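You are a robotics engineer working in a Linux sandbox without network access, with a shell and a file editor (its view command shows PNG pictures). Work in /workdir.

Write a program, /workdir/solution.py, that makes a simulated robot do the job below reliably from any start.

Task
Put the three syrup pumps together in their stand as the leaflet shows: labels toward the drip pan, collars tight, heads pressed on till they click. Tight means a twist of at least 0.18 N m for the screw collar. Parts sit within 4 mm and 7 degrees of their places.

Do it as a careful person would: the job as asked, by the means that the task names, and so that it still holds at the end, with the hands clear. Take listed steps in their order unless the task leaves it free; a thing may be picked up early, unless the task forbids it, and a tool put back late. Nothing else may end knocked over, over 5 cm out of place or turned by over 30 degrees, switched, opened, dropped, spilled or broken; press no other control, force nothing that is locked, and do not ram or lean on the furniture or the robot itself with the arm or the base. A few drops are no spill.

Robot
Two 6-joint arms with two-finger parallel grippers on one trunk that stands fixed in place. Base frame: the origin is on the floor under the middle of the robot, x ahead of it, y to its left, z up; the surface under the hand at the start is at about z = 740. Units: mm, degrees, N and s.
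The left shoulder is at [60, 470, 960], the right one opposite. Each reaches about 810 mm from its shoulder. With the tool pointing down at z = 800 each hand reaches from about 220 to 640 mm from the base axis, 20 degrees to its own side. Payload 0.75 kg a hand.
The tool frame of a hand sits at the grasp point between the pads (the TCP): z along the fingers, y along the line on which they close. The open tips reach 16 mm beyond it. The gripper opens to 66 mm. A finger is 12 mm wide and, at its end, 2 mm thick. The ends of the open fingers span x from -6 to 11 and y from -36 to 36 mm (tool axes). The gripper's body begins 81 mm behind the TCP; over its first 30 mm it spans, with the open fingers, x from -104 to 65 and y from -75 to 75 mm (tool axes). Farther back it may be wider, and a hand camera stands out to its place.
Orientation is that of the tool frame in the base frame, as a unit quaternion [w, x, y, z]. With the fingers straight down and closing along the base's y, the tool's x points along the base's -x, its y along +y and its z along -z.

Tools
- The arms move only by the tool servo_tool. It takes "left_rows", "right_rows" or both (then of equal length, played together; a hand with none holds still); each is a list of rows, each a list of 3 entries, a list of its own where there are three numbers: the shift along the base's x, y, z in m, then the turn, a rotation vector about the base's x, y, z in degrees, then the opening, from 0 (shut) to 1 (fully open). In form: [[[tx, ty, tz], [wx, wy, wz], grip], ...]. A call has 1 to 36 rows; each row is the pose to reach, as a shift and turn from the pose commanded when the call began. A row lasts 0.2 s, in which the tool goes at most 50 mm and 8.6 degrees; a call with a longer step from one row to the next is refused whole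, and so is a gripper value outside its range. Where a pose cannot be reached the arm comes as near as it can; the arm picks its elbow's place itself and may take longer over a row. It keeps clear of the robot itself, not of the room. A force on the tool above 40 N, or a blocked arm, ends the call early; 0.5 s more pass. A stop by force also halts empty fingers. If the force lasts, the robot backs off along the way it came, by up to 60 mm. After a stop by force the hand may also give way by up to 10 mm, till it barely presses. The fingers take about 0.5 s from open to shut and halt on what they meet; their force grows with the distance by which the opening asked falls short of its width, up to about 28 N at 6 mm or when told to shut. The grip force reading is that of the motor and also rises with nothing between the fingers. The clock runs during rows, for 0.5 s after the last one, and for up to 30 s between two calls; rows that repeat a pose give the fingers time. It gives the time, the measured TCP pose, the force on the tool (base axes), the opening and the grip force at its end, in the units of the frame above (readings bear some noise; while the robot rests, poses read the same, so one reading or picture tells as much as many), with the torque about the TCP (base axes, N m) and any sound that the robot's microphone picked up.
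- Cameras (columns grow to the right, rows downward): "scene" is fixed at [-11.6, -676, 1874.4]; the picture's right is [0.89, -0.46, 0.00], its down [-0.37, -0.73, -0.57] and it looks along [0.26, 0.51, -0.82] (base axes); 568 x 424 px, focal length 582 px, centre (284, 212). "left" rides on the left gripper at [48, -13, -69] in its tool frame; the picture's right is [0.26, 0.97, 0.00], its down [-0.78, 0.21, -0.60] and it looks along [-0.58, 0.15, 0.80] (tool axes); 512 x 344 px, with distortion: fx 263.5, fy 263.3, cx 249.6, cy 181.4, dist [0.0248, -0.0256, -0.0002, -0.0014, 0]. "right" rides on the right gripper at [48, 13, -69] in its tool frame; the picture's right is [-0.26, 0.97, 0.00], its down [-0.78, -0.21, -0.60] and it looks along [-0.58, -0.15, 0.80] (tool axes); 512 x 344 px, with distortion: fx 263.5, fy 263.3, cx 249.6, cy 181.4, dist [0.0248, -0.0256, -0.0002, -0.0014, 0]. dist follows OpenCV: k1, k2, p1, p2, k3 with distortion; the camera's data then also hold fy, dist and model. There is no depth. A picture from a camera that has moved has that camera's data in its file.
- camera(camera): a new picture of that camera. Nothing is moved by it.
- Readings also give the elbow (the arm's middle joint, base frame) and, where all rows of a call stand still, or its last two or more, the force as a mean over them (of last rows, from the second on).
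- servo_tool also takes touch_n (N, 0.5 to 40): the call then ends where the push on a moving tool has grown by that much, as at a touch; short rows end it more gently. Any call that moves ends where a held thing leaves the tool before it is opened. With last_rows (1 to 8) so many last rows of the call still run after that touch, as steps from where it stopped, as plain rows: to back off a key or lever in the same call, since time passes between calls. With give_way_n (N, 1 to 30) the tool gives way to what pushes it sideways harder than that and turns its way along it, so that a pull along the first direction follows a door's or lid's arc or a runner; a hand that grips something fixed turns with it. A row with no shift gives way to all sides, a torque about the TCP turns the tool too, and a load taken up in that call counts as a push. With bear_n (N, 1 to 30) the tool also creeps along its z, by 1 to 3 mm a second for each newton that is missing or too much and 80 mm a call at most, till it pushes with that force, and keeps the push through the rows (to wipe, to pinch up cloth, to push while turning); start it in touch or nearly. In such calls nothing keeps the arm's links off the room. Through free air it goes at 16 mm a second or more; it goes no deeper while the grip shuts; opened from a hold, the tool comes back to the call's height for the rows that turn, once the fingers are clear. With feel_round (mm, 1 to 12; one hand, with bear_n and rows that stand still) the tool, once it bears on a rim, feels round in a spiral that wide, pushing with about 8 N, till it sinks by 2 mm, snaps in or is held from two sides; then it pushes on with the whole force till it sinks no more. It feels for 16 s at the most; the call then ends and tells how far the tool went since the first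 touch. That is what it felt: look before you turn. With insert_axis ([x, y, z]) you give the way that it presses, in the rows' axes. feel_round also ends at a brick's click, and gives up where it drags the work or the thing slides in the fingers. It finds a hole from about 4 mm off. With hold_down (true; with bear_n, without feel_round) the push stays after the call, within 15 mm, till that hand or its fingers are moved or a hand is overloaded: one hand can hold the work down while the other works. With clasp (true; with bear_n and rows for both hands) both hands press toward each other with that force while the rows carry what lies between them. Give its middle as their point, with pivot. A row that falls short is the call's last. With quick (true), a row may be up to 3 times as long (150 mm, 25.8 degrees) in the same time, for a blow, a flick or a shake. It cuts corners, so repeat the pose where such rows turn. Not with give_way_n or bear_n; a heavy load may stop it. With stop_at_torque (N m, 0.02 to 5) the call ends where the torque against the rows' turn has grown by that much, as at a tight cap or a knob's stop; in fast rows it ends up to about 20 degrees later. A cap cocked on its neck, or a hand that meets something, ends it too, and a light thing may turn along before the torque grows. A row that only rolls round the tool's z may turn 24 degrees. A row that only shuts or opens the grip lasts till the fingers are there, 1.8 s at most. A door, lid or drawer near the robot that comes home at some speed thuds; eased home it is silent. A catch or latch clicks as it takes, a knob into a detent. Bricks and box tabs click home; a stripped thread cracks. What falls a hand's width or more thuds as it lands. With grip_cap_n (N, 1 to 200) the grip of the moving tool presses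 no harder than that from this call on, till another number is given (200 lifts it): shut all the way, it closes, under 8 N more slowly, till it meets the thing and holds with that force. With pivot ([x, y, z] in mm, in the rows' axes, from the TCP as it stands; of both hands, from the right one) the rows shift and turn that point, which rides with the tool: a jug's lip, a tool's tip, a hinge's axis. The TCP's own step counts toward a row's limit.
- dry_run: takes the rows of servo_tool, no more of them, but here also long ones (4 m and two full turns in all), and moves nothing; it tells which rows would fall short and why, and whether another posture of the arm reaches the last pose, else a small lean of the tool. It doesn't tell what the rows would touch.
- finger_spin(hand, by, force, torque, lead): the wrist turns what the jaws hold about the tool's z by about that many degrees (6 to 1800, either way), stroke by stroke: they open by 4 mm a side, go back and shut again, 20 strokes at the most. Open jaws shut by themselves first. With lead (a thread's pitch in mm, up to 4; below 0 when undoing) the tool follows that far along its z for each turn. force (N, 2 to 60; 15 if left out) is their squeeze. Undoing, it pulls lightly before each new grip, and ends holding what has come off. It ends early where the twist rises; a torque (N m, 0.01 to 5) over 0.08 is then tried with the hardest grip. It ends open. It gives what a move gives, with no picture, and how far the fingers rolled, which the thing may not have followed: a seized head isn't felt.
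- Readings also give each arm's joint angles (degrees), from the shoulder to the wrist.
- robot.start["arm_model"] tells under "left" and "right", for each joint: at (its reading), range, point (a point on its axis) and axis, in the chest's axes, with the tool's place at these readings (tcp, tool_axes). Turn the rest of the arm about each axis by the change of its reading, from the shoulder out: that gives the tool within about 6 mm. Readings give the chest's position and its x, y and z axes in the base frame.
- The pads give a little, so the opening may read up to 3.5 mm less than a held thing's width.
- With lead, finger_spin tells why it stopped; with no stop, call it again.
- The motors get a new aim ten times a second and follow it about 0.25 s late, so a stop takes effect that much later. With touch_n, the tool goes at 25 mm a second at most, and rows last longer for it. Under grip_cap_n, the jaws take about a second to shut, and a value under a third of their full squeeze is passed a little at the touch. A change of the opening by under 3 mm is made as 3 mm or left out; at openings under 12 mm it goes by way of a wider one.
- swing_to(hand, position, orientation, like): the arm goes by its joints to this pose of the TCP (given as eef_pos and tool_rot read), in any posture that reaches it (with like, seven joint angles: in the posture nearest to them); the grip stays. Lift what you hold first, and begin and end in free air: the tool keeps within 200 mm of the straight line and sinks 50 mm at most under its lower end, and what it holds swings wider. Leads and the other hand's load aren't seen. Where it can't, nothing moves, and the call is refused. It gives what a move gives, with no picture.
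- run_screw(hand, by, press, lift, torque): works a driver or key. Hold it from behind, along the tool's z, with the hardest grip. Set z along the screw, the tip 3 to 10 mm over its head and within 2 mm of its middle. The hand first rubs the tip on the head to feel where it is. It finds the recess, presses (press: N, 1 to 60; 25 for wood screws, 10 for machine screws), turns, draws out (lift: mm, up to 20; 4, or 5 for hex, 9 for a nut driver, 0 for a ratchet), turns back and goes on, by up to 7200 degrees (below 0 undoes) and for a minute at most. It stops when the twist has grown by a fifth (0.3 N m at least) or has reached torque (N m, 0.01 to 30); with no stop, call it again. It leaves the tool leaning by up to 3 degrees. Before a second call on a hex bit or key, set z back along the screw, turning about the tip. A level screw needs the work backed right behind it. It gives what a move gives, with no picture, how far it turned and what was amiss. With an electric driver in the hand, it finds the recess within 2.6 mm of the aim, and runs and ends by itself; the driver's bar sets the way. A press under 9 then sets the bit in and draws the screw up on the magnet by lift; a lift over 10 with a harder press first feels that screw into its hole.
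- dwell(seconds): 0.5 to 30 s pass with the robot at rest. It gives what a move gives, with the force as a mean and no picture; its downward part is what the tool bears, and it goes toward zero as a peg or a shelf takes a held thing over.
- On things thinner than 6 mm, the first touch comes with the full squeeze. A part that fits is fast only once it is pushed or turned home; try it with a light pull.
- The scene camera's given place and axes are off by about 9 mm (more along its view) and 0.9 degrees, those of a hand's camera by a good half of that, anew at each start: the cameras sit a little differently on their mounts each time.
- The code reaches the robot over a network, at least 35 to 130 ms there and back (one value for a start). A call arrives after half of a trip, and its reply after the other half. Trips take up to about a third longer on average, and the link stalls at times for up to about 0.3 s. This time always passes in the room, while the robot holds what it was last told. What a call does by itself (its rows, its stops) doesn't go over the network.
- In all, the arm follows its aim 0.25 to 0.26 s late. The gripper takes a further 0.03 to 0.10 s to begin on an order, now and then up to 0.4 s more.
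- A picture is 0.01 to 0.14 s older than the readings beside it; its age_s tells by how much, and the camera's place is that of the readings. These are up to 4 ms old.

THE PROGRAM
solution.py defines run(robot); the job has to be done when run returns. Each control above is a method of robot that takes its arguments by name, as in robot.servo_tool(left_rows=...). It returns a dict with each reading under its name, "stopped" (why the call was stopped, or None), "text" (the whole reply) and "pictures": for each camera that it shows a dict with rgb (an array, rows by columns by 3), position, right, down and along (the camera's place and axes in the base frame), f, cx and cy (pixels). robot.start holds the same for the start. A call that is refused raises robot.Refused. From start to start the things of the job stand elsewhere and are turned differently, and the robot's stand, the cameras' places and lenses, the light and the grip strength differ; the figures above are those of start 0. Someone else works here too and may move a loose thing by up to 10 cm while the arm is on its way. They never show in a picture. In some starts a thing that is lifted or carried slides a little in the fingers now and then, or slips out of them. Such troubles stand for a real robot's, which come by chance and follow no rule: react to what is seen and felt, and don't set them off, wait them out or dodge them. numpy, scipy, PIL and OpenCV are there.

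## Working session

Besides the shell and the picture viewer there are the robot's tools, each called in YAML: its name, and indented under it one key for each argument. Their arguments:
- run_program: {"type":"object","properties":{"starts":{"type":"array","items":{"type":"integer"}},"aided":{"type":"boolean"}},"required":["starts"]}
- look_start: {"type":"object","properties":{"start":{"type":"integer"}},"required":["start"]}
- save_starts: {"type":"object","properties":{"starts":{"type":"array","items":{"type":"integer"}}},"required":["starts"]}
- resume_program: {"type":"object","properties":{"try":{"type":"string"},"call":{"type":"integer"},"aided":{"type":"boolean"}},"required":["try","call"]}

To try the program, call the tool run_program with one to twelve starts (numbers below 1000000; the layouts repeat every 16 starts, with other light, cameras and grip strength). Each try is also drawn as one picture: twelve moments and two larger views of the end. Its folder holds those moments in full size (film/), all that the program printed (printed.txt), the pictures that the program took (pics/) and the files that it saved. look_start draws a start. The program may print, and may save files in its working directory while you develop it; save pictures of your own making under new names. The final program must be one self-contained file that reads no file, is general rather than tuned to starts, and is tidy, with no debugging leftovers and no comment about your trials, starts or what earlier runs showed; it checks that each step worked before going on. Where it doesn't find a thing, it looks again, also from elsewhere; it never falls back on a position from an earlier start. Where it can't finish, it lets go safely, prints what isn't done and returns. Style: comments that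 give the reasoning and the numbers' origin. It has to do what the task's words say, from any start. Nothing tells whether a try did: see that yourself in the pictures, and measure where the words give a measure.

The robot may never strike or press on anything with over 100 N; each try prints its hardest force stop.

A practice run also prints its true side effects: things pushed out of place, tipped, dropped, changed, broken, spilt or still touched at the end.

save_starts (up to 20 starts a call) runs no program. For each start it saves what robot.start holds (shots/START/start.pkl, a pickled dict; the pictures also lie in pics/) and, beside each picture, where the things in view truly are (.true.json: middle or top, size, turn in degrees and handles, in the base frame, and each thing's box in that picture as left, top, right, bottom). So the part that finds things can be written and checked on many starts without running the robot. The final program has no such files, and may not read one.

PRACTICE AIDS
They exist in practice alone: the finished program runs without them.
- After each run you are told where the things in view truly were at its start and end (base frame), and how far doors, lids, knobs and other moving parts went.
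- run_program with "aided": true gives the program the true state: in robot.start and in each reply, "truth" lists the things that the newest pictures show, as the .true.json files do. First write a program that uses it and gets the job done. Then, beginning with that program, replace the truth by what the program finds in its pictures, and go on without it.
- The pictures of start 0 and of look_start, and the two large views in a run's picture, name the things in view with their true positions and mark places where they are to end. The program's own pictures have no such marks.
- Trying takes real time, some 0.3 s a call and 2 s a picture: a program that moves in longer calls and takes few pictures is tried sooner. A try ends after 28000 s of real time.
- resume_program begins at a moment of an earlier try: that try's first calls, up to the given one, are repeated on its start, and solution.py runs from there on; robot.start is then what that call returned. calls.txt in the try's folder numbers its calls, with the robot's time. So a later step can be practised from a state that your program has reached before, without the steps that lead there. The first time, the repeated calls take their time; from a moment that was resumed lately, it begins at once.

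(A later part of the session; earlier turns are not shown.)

```bash
cd /workdir/dev/src; wc -l *.py; cat 00_base.py 10_kin.py 20_shapes.py
```

```text
   104 00_base.py
    63 10_kin.py
   278 20_shapes.py
   198 30_view.py
   313 40_world.py
   156 45_find.py
   156 50_arm.py
   107 60_plan.py
    64 70_move.py
   183 72_look.py
   251 74_handle.py
   144 76_stand.py
   310 80_job.py
   123 90_dev.py
  2450 total
import itertools

import cv2
import numpy as np
from scipy.linalg import block_diag
from scipy.spatial.transform import Rotation

# --------------------------------------------------------------------------------------
# Poses: 4 x 4 matrices in mm; turns are rotation vectors in degrees
# --------------------------------------------------------------------------------------
UP = np.array([0., 0., 1.])


def rot(turn):
    return cv2.Rodrigues(np.radians(np.asarray(turn, float)))[0]


def turn_of(R):
    return np.degrees(Rotation.from_matrix(R[..., :3, :3]).as_rotvec())


def spin(axis, degrees):
    """Poses that turn about a coordinate axis (0, 1, 2), one for each angle."""
    a = np.radians(np.asarray(degrees, float))
    T = np.zeros(a.shape + (4, 4)) + np.eye(4)
    i, j = (axis + 1) % 3, (axis + 2) % 3
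    T[..., i, i] = T[..., j, j] = np.cos(a)
    T[..., j, i], T[..., i, j] = np.sin(a), -np.sin(a)
    return T


def frame(place=(0, 0, 0), R=None):
    T = np.eye(4)
    T[:3, 3] = place
    if R is not None:
        T[:3, :3] = R
    return T


def upright(x, y, z, yaw=0.):
    return frame((x, y, z)) @ spin(2, yaw)


def inv(T):
    return np.linalg.inv(T)


def app(T, points):
    return np.asarray(points, float) @ T[:3, :3].T + T[:3, 3]


def shifted(T, by):
    T = T.copy()
    T[..., :3, 3] += by
    return T


def raised(T, by):
    return shifted(T, UP * by)


def nudge(T, d):
    """The pose shifted by d[:3] and turned by d[3:] about its own origin (base axes)."""
    return frame(T[:3, 3] + d[:3], rot(d[3:]) @ T[:3, :3])


def gap(A, B):
    """What nudges B onto A."""
    return np.r_[A[:3, 3] - B[:3, 3], turn_of(A[:3, :3] @ B[:3, :3].T)]


def norm(v):
    return np.linalg.norm(v, axis=-1)


def unit(v):
    return v / np.maximum(norm(v), 1e-9)[..., None]


def wrap(degrees, period=360.):
    return (degrees + period / 2) % period - period / 2


def yaw_of(T):
    return np.degrees(np.arctan2(T[..., 1, 0] - T[..., 0, 1], T[..., 0, 0] + T[..., 1, 1]))


def tilt_of(T):
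    return np.degrees(np.arccos(np.clip(T[..., 2, 2], -1, 1)))


def lattice(*axes):
    return np.stack(np.meshgrid(*axes, indexing='ij'), -1).reshape(-1, len(axes))


def carry(offset):
    """How a small shift and turn about one point shows at a point that lies `offset` from it."""
    M = np.eye(6)
    M[:3, 3:] = np.radians(np.cross(np.eye(3), offset).T)
    return M


class Trouble(Exception):
    """A step did not work out; the caller looks again and tries anew, or gives up."""


# --------------------------------------------------------------------------------------
# Arm geometry
# --------------------------------------------------------------------------------------
class Linkage:
    """Waist, shoulder, elbow and a wrist whose three axes meet, as robot.start describes them.

    The left arm mirrors the right one; its signs are flipped so that one set of formulas serves.
    """
    JOINTS = [0, 1, 3, 4, 5, 6]     # the third of the seven readings is no joint

    def __init__(self, start, side):
        model = start['arm_model'][side]
        points = np.array(model['point'])[self.JOINTS]
        way = np.sign(model['axis'][0][2])
        self.signs = np.array([way, 1, 1, way, 1, way])
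        self.range = np.sort(np.array(model['range'])[self.JOINTS] * self.signs[:, None], axis=1)
        self.shoulder = points[1] + start['chest position']
        upper = points[2] - points[1]
        self.lengths = norm(np.array([upper, points[4] - points[2], model['tcp'] - points[4]]))
        heading = spin(2, way * model['at'][0])[:3, 0]
        self.crook = np.degrees(np.arctan2(upper @ heading, upper[2])) - model['at'][1]

    def forward(self, q):
        """Tool pose, and a point on each joint's axis with that axis."""
        waist = frame(self.shoulder) @ spin(2, q[0])
        elbow = waist @ spin(1, q[1] + self.crook) @ frame(UP * self.lengths[0]) @ spin(1, q[2] - self.crook)
        wrist = elbow @ frame(UP * self.lengths[1]) @ spin(2, q[3])
        tool = wrist @ spin(1, q[4]) @ spin(2, q[5]) @ frame(UP * self.lengths[2])
        links = np.array([waist, waist, elbow, wrist, wrist, tool])
        return tool, links[:, :3, 3], links[np.arange(6), :3, [2, 1, 1, 2, 1, 2]]

    def jacobian(self, q, at=None):
        """Shift (mm) and turn (degrees) of the hand at a point, per degree of each joint."""
        tool, points, axes = self.forward(q)
        at = tool[:3, 3] if at is None else at
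        return np.vstack([np.radians(np.cross(axes, at - points)).T, axes.T])

    def inverse(self, T):
        """Joint angles with the elbow up and the wrist bent down; a straight elbow if too far."""
        a, b, c = self.lengths
        w = T[..., :3, 3] - c * T[..., :3, 2] - self.shoulder
        q0 = np.degrees(np.arctan2(w[..., 1], w[..., 0]))
        bend = np.arccos(np.clip(((w * w).sum(-1) - a * a - b * b) / (2 * a * b), -1, 1))
        lean = np.arctan2(norm(w[..., :2]), w[..., 2]) - np.arctan2(b * np.sin(bend), a + b * np.cos(bend))
        q1, q2 = np.degrees(lean) - self.crook, np.degrees(bend) + self.crook
        W = spin(1, -q1 - q2) @ spin(2, -q0) @ T
        q3 = np.degrees(np.arctan2(W[..., 1, 2], W[..., 0, 2]))
        q5 = np.degrees(np.arctan2(W[..., 2, 1], -W[..., 2, 0]))
        return np.stack([q0, q1, q2, q3, tilt_of(W), q5], -1)

    def read(self, reply, side):
        """Joint angles from all readings together: each alone is rounded and a little noisy."""
        q = np.array(reply[side + '_joint angles'])[self.JOINTS] * self.signs
        tool, points, axes = self.forward(q)
        w, x, y, z = reply[side + '_tool_rot']
        read = frame(reply[side + '_eef_pos'], Rotation.from_quat([x, y, z, w]).as_matrix())
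        elbow = self.jacobian(q, points[2])[:3] * [1, 1, 0, 0, 0, 0]
        noise = np.repeat([.04, .04, .2, .06, .2], 3)
        A = np.vstack([np.eye(6), self.jacobian(q), elbow]) / noise[:, None]
        b = np.r_[np.zeros(6), gap(read, tool), reply[side + '_elbow'] - points[2]] / noise
        return q + np.linalg.lstsq(A, b, rcond=None)[0]


# --------------------------------------------------------------------------------------
# The parts: sizes in mm from close-up pictures, z from the foot, the front toward -y
# --------------------------------------------------------------------------------------
class Shape:
    """The edges that show in a picture, and the solids that hide things or stand in the way."""

    def __init__(self, step, crisp=1., round=False):
        """`step` is the spacing of the edge points, `crisp` the share of them that a picture usually shows."""
        self.step, self.crisp, self.round = step, crisp, round
        self.rows, self.boxes, self.cylinders = [], [], []

    def edge(self, points, along, radius=0., out=(0, 0, 0), side=0, faced=False):
        """A rounded edge is given by its core line, its radius and the way that it faces."""
        ones = np.ones((len(points), 1))
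        self.rows.append(np.c_[points, along * ones, out * ones, ones * [radius, side, faced, len(self.rows)]])

    def line(self, a, b, *rounding):
        a, b = np.array(a, float), np.array(b, float)
        n = max(2, int(norm(b - a) / self.step))
        self.edge(a + np.outer((np.arange(n) + .5) / n, b - a), unit(b - a), *rounding)

    def rod(self, a, b, radius):
        for side in (-1, 1):
            self.line(a, b, radius, (0, 0, 0), side)

    def ring(self, r, z, rounded=0., up=1):
        n = max(6, int(2 * r / self.step))
        for third in range(3):
            R = spin(2, (np.arange(n) / n + third) * 120)[:, :3, :3]
            self.edge(R @ [r - rounded, 0, z - up * rounded], R[:, :, 1], rounded, R @ unit(np.array([1., 0, up])))

    def rectangle(self, a, b, z, x=0, y=0, cut=0, rounded=0., out=1, up=1, faced=False):
        """A wall's top or foot. A faced one shows only while the wall does, as like meets like."""
        a, b, z = a - out * rounded, b - out * rounded, z - up * rounded
        for g in (-1, 1):
            for p, q, way in (((cut - a, g * b), (a - cut, g * b), (0, g)), ((g * a, cut - b), (g * a, b - cut), (g, 0))):
                facing = unit(np.r_[np.multiply(way, out), 0 if faced else up])
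                self.line(np.r_[p, z] + (x, y, 0), np.r_[q, z] + (x, y, 0), rounded, facing, 0, faced)

    def solid(self, a, b, z0, z1, x=0, y=0):
        self.boxes.append([[x - a, y - b, z0], [x + a, y + b, z1]])

    def posts(self, a, b, z0, z1, x=0, y=0):
        for g, h in ((-1, -1), (-1, 1), (1, -1), (1, 1)):
            self.line((x + g * a, y + h * b, z0), (x + g * a, y + h * b, z1))

    def block(self, a, b, z0, z1, x=0, y=0):
        self.solid(a, b, z0, z1, x, y)
        self.posts(a, b, z0, z1, x, y)
        self.rectangle(a, b, z0, x, y)
        self.rectangle(a, b, z1, x, y)

    def walls(self, a, b, thick, z0, z1, x=0, y=0):
        for g in (-1, 1):
            self.solid(thick / 2, b + thick, z0, z1, x + g * (a + thick / 2), y)
            self.solid(a + thick, thick / 2, z0, z1, x, y + g * (b + thick / 2))

    def column(self, r, z0, z1):
        self.cylinders.append((r, z0, z1))
        self.rod((0, 0, z0 + 1), (0, 0, z1 - 1), r)

    def done(self):
        self.rows = np.vstack(self.rows)
        self.boxes = np.array(self.boxes, float).reshape(-1, 2, 3)
        skin = [lattice(*(np.linspace(a, b, int((b - a) / 20) + 2) for a, b in box.T)) for box in self.boxes]
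        for r, z0, z1 in self.cylinders:
            rim = spin(2, np.arange(8) * 45)[:, :3, 0] * r
            skin += [rim + UP * z for z in np.linspace(z0, z1, int((z1 - z0) / 20) + 2)]
        self.skin = np.vstack(skin)     # points on the outside
        self.low, self.high = self.skin.min(0), self.skin.max(0)
        self.middle, self.reach = (self.low + self.high) / 2, norm(self.high - self.low) / 2
        return self

    def outline(self, eye):
        """Points on the edges that face the eye, their directions and the edge each belongs to."""
        core, along, out = self.rows[:, :3], self.rows[:, 3:6], self.rows[:, 6:9]
        radius, side, faced, group = self.rows[:, 9:].T
        sight = eye - core
        sight -= along * (sight * along).sum(1)[:, None]
        lean = (radius / np.maximum(norm(sight), radius + .1))[:, None]
        across = np.cross(along, unit(sight))
        across *= np.where(side, side, np.sign((across * out).sum(1)))[:, None]
        normal = lean * unit(sight) + np.sqrt(1 - lean ** 2) * across
        # A rounded edge is crisp where it is the silhouette, or nearly so, as a glossy face then mirrors
        # the background; face on, only a tight one shows.
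        rim = (side != 0) | ((normal * out).sum(1) > np.where(radius < 2, .7, .35))
        points = core + radius[:, None] * np.where(rim[:, None], normal, out)
        keep = (rim | (radius < 2)) & ((unit(sight) * out).sum(1) > 1.25 * faced - 1.01) & ~self.hides(eye, points)
        return points[keep], along[keep], group[keep].astype(int)

    def hides(self, eye, points, grown=-.3):
        """Which points lie behind the solids, as the eye sees them."""
        length = norm(points - eye)
        ray = (points - eye) / length[:, None]
        ray[np.abs(ray) < 1e-9] = 1e-9
        a, b = (self.boxes[:, 0, None] - grown - eye) / ray, (self.boxes[:, 1, None] + grown - eye) / ray
        spans = list(zip(np.minimum(a, b).max(2), np.maximum(a, b).min(2)))
        for r, z0, z1 in self.cylinders:
            A, B = (ray[:, :2] ** 2).sum(1), ray[:, :2] @ eye[:2]
            half = np.sqrt(np.maximum(B * B - A * (eye[:2] @ eye[:2] - (r + grown) ** 2), 0))
            a, b = (z0 - grown - eye[2]) / ray[:, 2], (z1 + grown - eye[2]) / ray[:, 2]
            spans.append((np.maximum((-B - half) / A, np.minimum(a, b)), np.minimum((half - B) / A, np.maximum(a, b))))
        return np.any([(near < far) & (near < length - 1.2) & (far > 0) for near, far in spans], axis=0)

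    def distance(self, points):
        """From each point to the nearest solid; negative inside."""
        flat = norm(points[..., :2])
        overs = [np.maximum(low - points, points - high) for low, high in self.boxes]
        overs += [np.stack([flat - r, np.maximum(z0 - points[..., 2], points[..., 2] - z1)], -1)
                  for r, z0, z1 in self.cylinders]
        return np.min([norm(np.maximum(o, 0)) + np.minimum(o.max(-1), 0) for o in overs], axis=0)


TABLE, BOARD = 740., 750.       # heights of the table and of the work board on it
FLOOR, RIM = 8., 34.            # the stand's plate, and the top of its pockets
POCKETS = [(-78, 30), (0, 30), (78, 30)]
PAN_PLACE, PAN_FLOOR = (0, -36), 4.
NECK, FLANGE = 90., 76.         # a pump hangs in the neck by the underside of its flange
# Above the bottle's foot: a collar that rests on the thread, one that is tight, a head that has clicked on.
COLLAR_LOOSE, COLLAR_TIGHT, HEAD_ON = 83., 77., 112.


def stand_shape():
    s = Shape(5., .93)
    s.solid(119.5, 69.5, .5, FLOOR - .5)
    s.rectangle(120, 70, FLOOR, cut=2, rounded=1.5)
    s.rectangle(120, 70, 0, cut=2, rounded=1.5, up=-1)
    for x, y in POCKETS:
        s.walls(25.9, 25.9, 5.8, FLOOR, 33.6, x, y)
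        s.rectangle(25.7, 25.7, 33.7, x, y)
        s.rectangle(31.8, 31.8, 33.7, x, y)
        s.posts(31.6, 31.6, FLOOR, RIM, x, y)
    s.walls(96, 24.9, 4.6, FLOOR, 13, *PAN_PLACE)
    for z in (8.4, 13.1):
        s.rectangle(95.9, 24.8, z, *PAN_PLACE, out=-1, faced=True)
        s.rectangle(100.7, 29.6, z, *PAN_PLACE, faced=True)
    return s.done()


def bottle_shape():
    s = Shape(2.5, .85)
    r, half, shoulder = 4., 25., 70.
    a = half - r
    s.solid(half - 1, half - 1, 1, shoulder - 1)
    for R in spin(2, [0, 90, 180, 270])[:, :3, :3]:
        s.line(R @ [a, a, r], R @ [a, a, shoulder - r], r, R @ [.707, .707, 0])
        s.line(R @ [a, -a, r], R @ [a, a, r], r, R @ [.707, 0, -.707])
        s.line(R @ [a, -a, shoulder - r], R @ [a, a, shoulder - r], r, R @ [.707, 0, .707])
    s.cylinders.append((13, shoulder, NECK))
    s.rod((0, 0, 74), (0, 0, 88), 13.9)     # over the thread
    s.ring(13.1, NECK)
    s.ring(8.2, NECK)
    return s.done()


def pan_shape():
    s = Shape(4., .88)
    s.solid(95, 24, 0, 3.5)
    s.walls(93.2, 22.2, 1.6, 0, 19.3)
    for g in (-1, 1):       # its rim is a bead
        s.rod((-90, g * 23, 19.6), (90, g * 23, 19.6), 1.25)
        s.rod((g * 94, -19, 19.6), (g * 94, 19, 19.6), 1.25)
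    s.rectangle(95, 24, 0, cut=4, rounded=1.5, up=-1)
    s.rectangle(93, 22, 4.5, cut=4, out=-1, faced=True)
    return s.done()


def grate_shape():
    s = Shape(3., .88)
    s.solid(90, 19.7, 0, 11.5)
    s.posts(90, 19.7, 0, 11.5)
    s.rectangle(90, 19.7, 11.5)
    for y in (-19.7, 19.7):
        s.line((-90, y, .7), (90, y, .7))
    s.solid(13.6, 5.1, 11.5, 27.8)
    s.posts(13.7, 5.2, 12, 27)
    s.rectangle(14, 5.5, 28.2, rounded=1.6)
    return s.done()


def pump_shape():
    s = Shape(1.5, .65, round=True)
    s.column(3.1, 0, 58)
    s.column(7.2, 63, FLANGE)
    s.ring(7.3, 63)
    s.cylinders.append((12.8, FLANGE, 78))
    s.ring(12.9, 78.1)
    s.column(6.9, 78, 92)
    s.ring(5.5, 94.3)
    s.column(3.5, 94, 108)
    s.ring(3.5, 108, .4)
    return s.done()


def rack_shape():
    s = Shape(4., .75)
    s.block(85, 22, 76, 84)
    s.block(85, 30, 0, 3.5)
    for x in (-81, 81):
        s.solid(4, 22, 4, 76, x)
        s.posts(4, 22, 4, 76, x)
    return s.done()


def collar_shape():
    s = Shape(1.5, .8, round=True)
    s.column(17.9, 0, 18)
    s.ring(18, 0)
    s.ring(17.8, 18)
    s.ring(7.3, 18.4)
    s.ring(14.3, -.4)
    return s.done()


def head_shape():
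    s = Shape(1.5, .97)
    s.cylinders += [(12.2, 0, 19.5), (10.5, 19.5, 21.8)]
    s.rod((0, 0, 1), (0, 0, 19), 12.2)
    s.ring(12.2, 0)
    s.ring(12.2, 22, 2.8)
    s.rod((0, -14, 17.1), (0, -44, 17.4), 2.7)
    s.rod((0, -46.5, 15.8), (0, -50, 11.3), 2.6)
    s.solid(2, 20, 15, 19, 0, -32)
    return s.done()


def board_shape():
    s = Shape(10., .8)
    s.solid(150, 400, -10, 0)
    s.rectangle(150, 400, 0)
    return s.done()


SHAPES = {'stand': stand_shape(), 'bottle': bottle_shape(), 'pan': pan_shape(), 'grate': grate_shape(),
          'pump': pump_shape(), 'rack': rack_shape(), 'collar': collar_shape(), 'head': head_shape(),
          'board': board_shape()}

# The leaflet leans on an easel just behind the board. It is only kept clear of, with room to spare.
EASEL = Shape(100.)
EASEL.block(5, 260, 0, 300)
EASEL.done()
EASEL_PLACE = frame((185, 0, -10)) @ spin(1, 25)

BERTH = Shape(100.)     # the room that a hand needs round a part
BERTH.column(110, -50, 100)
BERTH.done()

# The fingers in the tool frame: a wedge that thickens from its tip up.
TIP = 14.66
PAD = np.array([3., 0., 8.])    # the middle of the pads' lower ends
SECTIONS = np.array([   # height over the tip; x from, to; y from, to (outward from the pad)
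    [0, -1.8, 7.97, .05, 2.47],
    [20, -8.8, 12.1, 1.9, 10.9],
    [42, -16.6, 16.6, 4., 20.2],
    [64, -24.3, 24., 6., 26.],
    [80, -30., 28., 7.5, 36.]])


def finger_edges(width):
    """The three crisp edges of each finger, which tie the camera to the fingertips."""
    s = Shape(1.5)
    (_, back, front, inner, outer), (h, back2, front2, inner2, outer2) = SECTIONS[[0, 2]]
    for g in (-1, 1):
        def at(x, y, height):
            return x, g * (width / 2 + y), TIP - height
        s.line(at(back + 1, inner, 0), at(front - 1, inner, 0))
        s.line(at(front, outer, 0), at(front2, outer2, h))
        s.line(at(back, inner, 0), at(back2, inner2, h))
    s.solid(1, 1, -200, -199)
    return s.done()


def finger_sections(width):
    """Corners of the fingers' cross-sections: finger, section, corner, xyz."""
    return np.array([[[(x, g * (width / 2 + y), TIP - h) for x in (x0, x1) for y in (y0, y1)]
                      for h, x0, x1, y0, y1 in SECTIONS] for g in (-1, 1)])
```

```bash
cd /workdir/dev/src; cat 30_view.py 40_world.py
```

```text
# --------------------------------------------------------------------------------------
# Fitting a shape to one picture
# --------------------------------------------------------------------------------------
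FAINT = .03     # a step of 3 % in brightness per pixel counts as half an edge; grain stays below


def edge_field(logged, faint=FAINT):
    """Edge strength (0 to 1) times cosine and sine of twice the edge's angle, for each pixel."""
    gx, gy = (cv2.Sobel(logged, cv2.CV_32F, *order, scale=1 / 8) for order in ((1, 0), (0, 1)))
    ones = np.ones((1, 3), np.float32)
    xx, yy, xy = (cv2.transform(product, ones) for product in (gx * gx, gy * gy, gx * gy))
    total = xx + yy + faint ** 2
    return cv2.merge([(xx - yy) / total, 2 * xy / total])


def doubled(normal):
    return np.c_[normal[:, 0] ** 2 - normal[:, 1] ** 2, 2 * normal[:, 0] * normal[:, 1]].astype(np.float32)


def pick(image, x, y):
    return cv2.remap(image, x.astype(np.float32), y.astype(np.float32), cv2.INTER_LINEAR,
                     borderMode=cv2.BORDER_REPLICATE)


def camera_pose(picture):
    axes = np.array([picture['right'], picture['down'], picture['along']]).T
    return frame(picture['position'], Rotation.from_matrix(axes).as_matrix())


class View:
    """One picture from a hand, with the joint angles and the opening at which it was taken."""

    def __init__(self, picture, side, q, width):
        self.side, self.q, self.width = side, q, width
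        self.K = np.array([[picture['f'], 0, picture['cx']], [0, picture.get('fy', picture['f']), picture['cy']],
                           [0, 0, 1]])
        self.rgb = cv2.undistort(picture['rgb'], self.K, np.array(picture.get('dist', np.zeros(5)), float))
        # In logarithms an edge counts by its contrast, whatever the light; 40 keeps dark grain small.
        self.logged = np.log(cv2.GaussianBlur(self.rgb.astype(np.float32), (0, 0), .6) + 40)
        self.field = None
        self.mask()

    def mask(self, mount=None):
        """Leave out the picture's border and, given the camera's pose on the hand, the fingers."""
        self.free = np.zeros(self.rgb.shape[:2], np.uint8)
        self.free[5:-5, 5:-5] = 1
        for finger in [] if mount is None else finger_sections(self.width):
            for pair in zip(finger, finger[1:]):
                hull = cv2.convexHull(np.round(self.project(mount, np.vstack(pair))).astype(np.int32))
                cv2.fillConvexPoly(self.free, hull, 0)
                cv2.polylines(self.free, [hull], True, 0, 8)

    def project(self, camera, points):
        p = (points - camera[:3, 3]) @ camera[:3, :3]
        return p[:, :2] / np.maximum(p[:, 2:], 5) * np.diag(self.K)[:2] + self.K[:2, 2]

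    def shows(self, camera, points):
        u, v = np.clip(np.round(self.project(camera, points)), 0, np.array(self.free.shape[::-1]) - 1).astype(int).T
        return (self.free[v, u] > 0) & ((points - camera[:3, 3]) @ camera[:3, 2] > 20)

    def unhidden(self, camera, points, others):
        seen = self.shows(camera, points)
        for shape, pose in others:
            back = inv(pose)
            if seen.any():
                seen[seen] = ~shape.hides(app(back, camera[:3, 3]), app(back, points[seen]), grown=.7)
        return seen

    def colours(self, camera, points):
        u = self.project(camera, points)
        return pick(self.rgb, u[:, :1], u[:, 1:])[:, 0].astype(float)

    def steps(self, u, normal, span):
        """Offset along the normal, and strength, of the likeliest edge near each point."""
        reach = int(2 * span + 2)
        k = np.arange(-reach - 1, reach + 1.1, .5)
        lines = u[:, None] + normal[:, None] * k[:, None]
        aside = (normal[:, ::-1] * [1.5, -1.5])[:, None]
        profile = sum(pick(self.logged, *np.moveaxis(lines + g * aside, -1, 0)) for g in (-1, 0, 1)) / 3
        slope = norm(profile[:, 3:] - profile[:, :-3]) / 1.5
        before, at, after = slope[:, :-2], slope[:, 1:-1], slope[:, 2:]
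        offset = k[2:-3] + .25 + .25 * np.clip((after - before) / np.maximum(2 * at - after - before, 1e-6), -1, 1)
        strength = ((at >= before) & (at > after)) * at ** 2 / (at ** 2 + FAINT ** 2)
        best = np.arange(len(u)), (strength / (1 + (offset / span) ** 2)).argmax(1)
        return offset[best], strength[best]


class Fit:
    """Where a shape lies in a view, given a guess of its pose and that guess's covariance.

    `move` nudges the guess onto the picture; `weight` and `pull` are the picture's own part
    of the normal equations; `share` of the `count` visible edge points lie on an edge; `seen`
    is 1 where all of the shape, or plenty of a large one, is in sight.
    """

    def __init__(self, view, camera, shape, pose, cover, others=()):
        self.view, self.camera, self.shape, self.pose, self.others = view, camera, shape, pose, others
        self.cover, self.move, self.share, self.count, self.seen, self.doubt = cover, np.zeros(6), 0., 0, 0., 0.
        if not self.choose():
            return
        self.doubt = doubt = self.pixels(cover)
        if doubt > 2.5:
            self.move = search([self], cover)
        stiff = np.linalg.inv(cover)
        for span, anew in ((3., doubt > 2.5), (2., False), (1.4, doubt > 1), (1., False), (.8, False)):
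            if anew and not self.choose():
                return
            self.align(stiff, span)

    @property
    def grade(self):
        """About 1 where the thing is, about a half where it is not."""
        return self.share / self.shape.crisp

    @property
    def good(self):
        """The wider the search was, the more edges match by chance."""
        return self.grade > .66 + .2 * np.clip((self.doubt - 3) / 12, 0, 1)

    def choose(self):
        """Take up to 300 of the edge points that can be seen at the present pose."""
        pose = nudge(self.pose, self.move)
        points, along, group = self.shape.outline(app(inv(pose), self.camera[:3, 3]))
        seen = np.flatnonzero(self.view.unhidden(self.camera, app(pose, points), self.others))
        self.seen = min(len(seen) / np.clip(len(points), 1, 350), 1)
        seen = seen[::len(seen) // 300 + 1]
        self.points, self.along, self.group, self.count = points[seen], along[seen], group[seen], len(seen)
        if self.count < 15:
            self.count = 0
            return False
        self.place()
        return True

    def place(self):
        """Where the points fall in the picture, and how they move there with the pose."""
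        pose = nudge(self.pose, self.move)
        world = app(pose, self.points)
        self.u = self.view.project(self.camera, world)
        tangent = unit(self.view.project(self.camera, app(pose, self.points + .2 * self.along)) - self.u)
        self.normal = tangent[:, ::-1] * [1, -1]
        R = self.camera[:3, :3]
        p = (world - self.camera[:3, 3]) @ R
        self.scale = self.view.K[0, 0] / p[:, 2]
        slide = (R.T[:2] - (p[:, :2] / p[:, 2:])[..., None] * R[:, 2]) * self.scale[:, None, None]
        swing = np.radians(np.cross((world - pose[:3, 3])[:, None], slide))
        swing -= self.shape.round * (swing @ pose[:3, 2:3]) * pose[:3, 2]       # a round thing's spin does not show
        self.motion = np.concatenate([slide, swing], axis=2)

    def pixels(self, cover):
        """How far the points may be off in the picture, for this covariance of the pose."""
        return np.sqrt(np.einsum('nai,ij,naj->', self.motion, cover, self.motion) / self.count)

    def scores(self, moves, blur):
        """For each move, how well the points would lie on a blurred edge picture."""
        view, few = self.view, slice(None, None, self.count // 120 + 1)
        if view.field is None:
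            view.field = edge_field(view.logged) * view.free[..., None]
        u = self.u[few] + ((moves - self.move) @ self.motion[few].reshape(-1, 6).T).reshape(len(moves), -1, 2)
        found = pick(cv2.GaussianBlur(view.field, (0, 0), blur), u[..., 0], u[..., 1])
        return (found * doubled(self.normal[few])).sum(2).mean(1)

    def align(self, stiff, span):
        offset, strength = self.view.steps(self.u, self.normal, span)
        J = np.einsum('na,nai->ni', self.normal, self.motion)
        offset = offset + J @ self.move
        for _ in range(3):
            miss = offset - J @ self.move
            trust = strength / (1 + (miss / (.7 * span)) ** 2)
            # All points of one edge share its errors: 0.3 px in the picture, 0.12 mm in the model.
            company = np.bincount(self.group, trust)[self.group]
            w = trust / (.5 ** 2 + company * (.3 ** 2 + (.12 * self.scale) ** 2))
            self.weight, self.pull = J.T @ (J * w[:, None]), J.T @ (w * offset)
            self.move = np.linalg.solve(self.weight + stiff, self.pull)
        self.hit = strength * (np.abs(offset - J @ self.move) < .8 + .25 * self.scale)
        self.share = self.hit.mean()
        self.place()


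def search(fits, cover):
    """The move that suits some fits of one thing best: many are tried, then ever more finely round the best."""
    rng, root = np.random.default_rng(0), np.linalg.cholesky(cover).T
    doubts, shares = np.array([(fit.pixels(cover), fit.seen) for fit in fits]).T
    best, spread = np.zeros((1, 6)), 1.3
    while True:
        count = 3000 if doubts.max() * spread > 8 or len(fits) > 1 else 600
        tries = np.vstack([best, best[rng.integers(len(best), size=count)] + spread * rng.standard_normal((count, 6))])
        scores = [fit.scores(tries @ root, np.clip(doubt * spread / 7, 1., 4.)) for fit, doubt in zip(fits, doubts)]
        best = tries[np.argsort(.002 * (tries ** 2).sum(1) - shares @ scores / shares.sum())[:12 * len(fits)]]
        if doubts.max() * spread < 3 / len(fits):
            return best[0] @ root
        spread /= 2.5 ** (1 / len(fits))


def joint_grade(fits):
    """A little of nothing is counted in, so that a glimpse alone never convinces."""
    return sum(fit.grade * fit.seen for fit in fits) / (sum(fit.seen for fit in fits) + .1)


# --------------------------------------------------------------------------------------
# What the program believes: the arms' reading errors and the pose of each thing
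# --------------------------------------------------------------------------------------
SYRUPS = ('honey', 'mustard', 'molasses')       # the leaflet's order, from the pan's side left to right
PLAY = np.array([.5, .5, .3, .2, .2, .7])       # how closely a part lies where its base holds it, in mm and degrees
LOST = [30, 30, 15, 10, 10, 20]                 # so much doubt that the pictures alone decide


class Thing:
    def __init__(self, name, slot):
        self.name, self.kind = name, 'bottle' if name in SYRUPS else name
        self.shape, self.slot = SHAPES[self.kind], slot
        self.lost = True            # its place is not known
        self.misses = 0             # pictures in a row that should have shown it and did not
        self.faces = np.zeros(4)    # of a bottle: the evidence for the label on each face
        self.pose = np.eye(4)       # in the base frame, or in the tool frame while it is held
        self.holder = None          # the side of the hand that holds it
        self.base = None            # the thing that it sits in or on
        self.firm = False           # known to stand level, or to be seated on its base
        self.fast = False           # screwed tight, clicked on or built upon, and never to be lifted again
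        self.shunned = 0.           # an extra cost for grips like those that failed where it now lies

    @property
    def middle(self):
        return app(self.pose, self.shape.middle)

    @property
    def squared(self):
        """The pose to grip it by: a pan that leans a little is taken as if level, and the pads right it."""
        if self.kind == 'pan' and tilt_of(self.pose) < 12:
            return upright(*self.pose[:3, 3], yaw_of(self.pose))
        return self.pose

    @property
    def leeway(self):
        """How it may have moved unnoticed; between the pads it can only slide along them and swing."""
        if self.holder:
            return np.array([2.5, .3, 3, 2, 9, 5])
        turn = min(np.degrees(4 / self.shape.reach), 6)
        if self.firm:
            return 2 * PLAY if self.base else np.array([4, 4, .4, .2, .2, turn])
        return np.array([3, 3, 3, 4, 4, turn])


class Body:
    """One arm's geometry with the errors of its readings.

    The errors are an offset for each joint, a shift of the whole arm, the camera's shift and
    turn on its mount, and a small part of the joint offsets that wanders with the posture.
    """
    OFFSETS, SHIFT, MOUNT, WANDER = slice(0, 6), slice(6, 9), slice(9, 15), slice(15, 21)
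    # The hand lies "mostly 2 to 6 degrees" off, most of it at the wrist; the camera is
    # off by some mm, more along its view, and by half a degree.
    DOUBT = np.array([1, 1.2, 1.5, 2.5, 2.5, 2.5, 5, 5, 6, 3.5, 3.5, 9, .5, .5, .5] + [.06] * 6)

    def __init__(self, start, side, slot):
        self.side, self.slot = side, slot
        self.links = Linkage(start, side)
        self.errors = np.zeros(21)
        self.q = self.seen_at = self.links.read(start, side)
        self.nominal = inv(self.links.forward(self.q)[0]) @ camera_pose(start['pictures'][side])

    @property
    def offsets(self):
        return self.errors[self.OFFSETS] + self.errors[self.WANDER]

    @property
    def mount(self):
        d = self.errors[self.MOUNT]
        return self.nominal @ frame(d[:3], rot(d[3:]))

    def tool(self, q=None):
        """Where the tool truly is at these readings."""
        return shifted(self.links.forward((self.q if q is None else q) + self.offsets)[0], self.errors[self.SHIFT])

    def solve(self, T):
        """The readings at which the tool truly has this pose."""
        return self.links.inverse(shifted(T, -self.errors[self.SHIFT])) - self.offsets


class World:
    """A Kalman filter over both arms' errors and all things' poses, fed by the edges in pictures."""

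    def __init__(self, start):
        self.bodies = {side: Body(start, side, slice(21 * i, 21 * i + 21)) for i, side in enumerate(('left', 'right'))}
        names = ('stand', 'board', 'rack', 'pan', 'grate') + SYRUPS + ('pump', 'collar', 'head') * 3
        self.things = [Thing(name, slice(42 + 6 * i, 48 + 6 * i)) for i, name in enumerate(names)]
        self.P = np.diag(np.r_[Body.DOUBT, Body.DOUBT, LOST * len(names)] ** 2)
        self.wood = {}      # the board's colour in each camera
        for pump, x in zip(self.all('pump'), (-50, 0, 50)):
            self.put(pump, frame((x, 0, 8)), [1, 1, .5, .5, .5, .01], base=self.all('rack')[0])
            pump.lost = pump.firm = True

    def put(self, thing, pose, doubt, holder=None, base=None, hand=None):
        """Start a thing afresh at a pose, to within these standard deviations from the hand or else its base."""
        thing.pose, thing.holder, thing.base = pose, holder, base
        thing.lost, thing.firm, thing.misses, thing.shunned = False, False, 0, 0.
        G = np.eye(len(self.P))
        G[thing.slot] = self.hand_motion(hand, hand.q, pose[:3, 3]) if hand else 0
        if base and not hand:
            G[thing.slot, base.slot] = carry(pose[:3, 3] - base.pose[:3, 3])
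        self.P = G @ self.P @ G.T
        self.P[thing.slot, thing.slot] += np.diag(np.square(doubt))

    def move(self, thing, pose):
        """The thing has turned up at another pose, and what sits on it has gone along."""
        change = pose @ inv(thing.pose)
        for other in self.load_of(thing):
            other.pose, other.lost, other.misses = change @ other.pose, False, 0

    def lose(self, thing):
        thing.pose, thing.holder, thing.base, thing.firm = self.where(thing), None, None, False
        thing.faces[:] = 0
        self.loosen(thing, LOST)
        for other in self.load_of(thing):
            other.lost = True

    def all(self, kind):
        return [thing for thing in self.things if kind in (thing.kind, thing.name)]

    def known(self):
        return [thing for thing in self.things if not thing.lost]

    def in_place(self):
        return [thing for thing in self.known() if not thing.holder]

    def where(self, thing):
        return self.bodies[thing.holder].tool() @ thing.pose if thing.holder else thing.pose

    def load_of(self, thing):
        """The thing and all that sits on it."""
        return [thing] + [t for other in self.things if other.base is thing for t in self.load_of(other)]

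    def loosen(self, thing, doubt):
        """The thing may have moved by so much, and what sits on it along with it."""
        G, pivot = np.zeros((len(self.P), 6)), PAD if thing.holder else thing.pose[:3, 3]
        for other in self.load_of(thing):
            G[other.slot] = carry(other.pose[:3, 3] - pivot) * doubt
        self.P += G @ G.T

    def hand_motion(self, body, q, at):
        """How the errors shift and turn the hand at a point."""
        H = np.zeros((6, len(self.P)))
        own = H[:, body.slot]
        own[:, body.OFFSETS] = own[:, body.WANDER] = body.links.jacobian(q + body.offsets, at - body.errors[body.SHIFT])
        own[:3, body.SHIFT] = np.eye(3)
        return H

    def mount_motion(self, body, camera, at):
        H = np.zeros((6, len(self.P)))
        H[:, body.slot][:, body.MOUNT] = carry(at - camera[:3, 3]) @ np.kron(np.eye(2), camera[:3, :3])
        return H

    def camera(self, view):
        body = self.bodies[view.side]
        return body.tool(view.q) @ body.mount

    def fit(self, view, shape, pose, doubt=np.zeros(6), thing=None, believed=True, screens=()):
        """Fit a shape at a pose with some doubt; if the pose is `believed`, with the filter's doubt on top."""
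        body, camera, at = self.bodies[view.side], self.camera(view), pose[:3, 3]
        H = -self.hand_motion(body, view.q, at) - self.mount_motion(body, camera, at)
        if thing and thing.holder:
            holder = self.bodies[thing.holder]
            H += self.hand_motion(holder, holder.q, at)
            H[:, thing.slot] = np.kron(np.eye(2), holder.tool()[:3, :3])
        elif thing:
            H[:, thing.slot] = np.eye(6)
        cover = believed * H @ self.P @ H.T + np.diag(np.square(doubt) + 1e-4)
        fit = Fit(view, camera, shape, pose, cover, self.in_front(camera, shape, pose, thing) + list(screens))
        fit.H = H
        return fit

    def in_front(self, camera, shape, pose, but=None):
        """The things that may hide some of a shape from a camera."""
        def cone(shape, pose):
            sight = app(pose, shape.middle) - camera[:3, 3]
            return unit(sight), np.arcsin(min(shape.reach / norm(sight), 1))
        axis, half = cone(shape, pose)
        others = [(t.shape, self.where(t)) for t in self.known() if t is not but]
        return [other for other, (a, h) in zip(others, (cone(*o) for o in others))
                if np.arccos(np.clip(a @ axis, -1, 1)) < half + h]

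    def update(self, H, weight, pull):
        PH = self.P @ H.T
        gain = PH @ np.linalg.inv(np.eye(len(H)) + weight @ H @ PH)
        change = gain @ pull
        self.P -= gain @ weight @ PH.T
        self.P = (self.P + self.P.T) / 2
        for body in self.bodies.values():
            body.errors += change[body.slot]
        for thing in self.things:
            thing.pose = nudge(thing.pose, change[thing.slot])

    def pin(self, thing, pose, doubt):
        """Take it as known that the thing has this pose, on its base if any, to within these standard deviations."""
        H, thing.firm = np.eye(len(self.P))[thing.slot], True
        if thing.base:
            H[:, thing.base.slot] = -carry(thing.pose[:3, 3] - thing.base.pose[:3, 3])
        weight = np.diag(1 / np.square(doubt))
        self.update(H, weight, weight @ gap(pose, thing.pose))

    def ground(self, point):
        """The height of the board or the table under a point, and how far away the board's edge is."""
        beyond = (np.abs(app(inv(self.things[1].pose), point)) - SHAPES['board'].high)[:2].max()
        return BOARD if beyond < 4 else TABLE, abs(beyond)

    def level(self, thing):
        """What stands about upright on the ground is exactly level and at the ground's height."""
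        foot, reach = thing.pose[:3, 3], thing.shape.reach
        height, margin = self.ground(foot)
        # Astride the board's edge a thing leans by at least twice this limit.
        limit = 8 if margin > (10 if height == BOARD else reach) else min(8, 200 / reach)
        propped = any(other.shape.distance(app(inv(other.pose), foot)) < 6 for other in self.in_place()
                      if other.kind != 'board' and other not in self.load_of(thing))
        if thing.base or propped or tilt_of(thing.pose) > limit or abs(foot[2] - height) > 14:
            return
        if abs(foot[2] - height) > 3.5 + 2.5 * np.sqrt(self.P[thing.slot, thing.slot][2, 2]):
            self.loosen(thing, [4, 4, 8, 4, 4, 1])      # too far off to be blamed on the arm
        self.pin(thing, upright(*foot[:2], height, yaw_of(thing.pose)), [1e3, 1e3, .2, .1, .1, 1e3])

    def adopt(self, thing, fits):
        """Take in several fits of a thing at once."""
        fits = [fit for fit in fits if fit.good]
        if fits:
            self.update(np.vstack([fit.H for fit in fits]), block_diag(*[fit.weight for fit in fits]),
                        np.concatenate([fit.pull for fit in fits]))
        self.level(thing)
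        for fit in fits * (thing.kind == 'bottle'):
            self.see_label(fit.view, thing)

    def measure(self, thing, views):
        """Whether one pose of a thing suits several views; in a single one, any parallel edge may pass for its own."""
        tries = []
        for widths in ((1, .3, 0), (2.5, 1, .3, 0)):
            pose = thing.pose
            for width in widths:
                fits = [self.fit(view, thing.shape, pose, .7 * PLAY, thing, believed=False) for view in views]
                fits = [fit for fit in fits if fit.count]
                if width and fits:
                    pose = nudge(pose, search(fits, np.diag((width * thing.leeway) ** 2)))
            tries.append((joint_grade(fits) * (len(fits) > 1) - .04 * len(tries), pose, fits))
            if tries[0][0] > .95:
                break
        grade, pose, fits = max(tries, key=lambda found: found[0])
        if grade < (.67 if thing.kind == 'pump' and thing.base else .74):     # little of a pump shows above its base
            return False
        self.move(thing, pose)
        self.loosen(thing, thing.leeway)
        self.adopt(thing, fits)
        return True

    def see_fingers(self, view):
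        """The fingers' outline tells how the camera sits on the hand."""
        body = self.bodies[view.side]
        view.mask()
        H = -self.mount_motion(body, body.mount, np.zeros(3))
        fit = Fit(view, body.mount, finger_edges(view.width), np.eye(4), H @ self.P @ H.T + 1e-4 * np.eye(6))
        view.field = None
        if fit.share > .7:
            self.update(H, fit.weight, fit.pull)

    def see(self, view, things=None):
        """Correct everything by one picture; gives the fit of each thing that it should show."""
        body = self.bodies[view.side]
        # The wandering part is forgotten over some 25 degrees of travel, and a little at each picture.
        keep = min(.97, np.exp(-norm(view.q - body.seen_at) / 25))
        body.seen_at = view.q
        wander = np.arange(len(self.P))[body.slot][body.WANDER]
        body.errors[body.WANDER] *= keep
        self.P[wander] *= keep
        self.P[:, wander] *= keep
        self.P[wander, wander] += (1 - keep ** 2) * body.DOUBT[body.WANDER] ** 2
        view.mask(body.mount)
        fits = {}
        # Large things first: they steady the camera's pose for the small ones.
        for thing in sorted(self.known() if things is None else things, key=lambda t: (t.kind == 'board', -t.shape.reach)):
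            fit = self.fit(view, thing.shape, self.where(thing), thing=thing)
            if not fit.count:
                continue
            clear = (fit.seen > .5 or thing.holder) and fit.scale.mean() > .7
            if clear and fit.grade < .92 and thing.kind != 'board':
                before = self.P.copy()
                self.loosen(thing, thing.leeway)
                wider = self.fit(view, thing.shape, self.where(thing), thing=thing)
                better = wider.grade > max(fit.grade + .1, .85 if thing.holder else .9)
                fit, self.P = (wider, self.P) if better else (fit, before)
            fits[thing] = fit
            if fit.good and (fit.grade > .8 or not thing.holder):
                self.update(fit.H, fit.weight, fit.pull)
                thing.misses = 0
                if thing.kind == 'bottle':
                    self.see_label(view, thing)
            elif clear:
                thing.misses += 1
        return fits

    def see_label(self, view, bottle):
        """No syrup has any blue in it, so the white label stands out from the face below it in blue."""
        camera, pose = self.camera(view), self.where(bottle)
        others = self.in_front(camera, bottle.shape, pose, bottle)
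        for face in range(4):
            T = pose @ spin(2, 90 * face)
            points = app(T, lattice([-25], [29, 33, 41, 44, 53, 56], np.linspace(-16, 16, 6))[:, [2, 0, 1]])
            sight = camera[:3, 3] - points.mean(0)
            facing = -unit(sight) @ T[:3, 1]
            shown = view.unhidden(camera, points, others)
            if facing > .25 and norm(sight) < 420 and shown[:12].mean() > .45 and shown[12:].mean() > .45:
                blue = view.colours(camera, points)[:, 2] / self.wood[view.side][2]
                step = np.median(blue[12:][shown[12:]]) - np.median(blue[:12][shown[:12]])
                # A label makes 0.4 to 1 of the board's blue, a bare face about none.
                bottle.faces[face] += np.clip((step - .28) * 9, -2.5, 4) * min(2 * facing, 1) * shown.mean()
```

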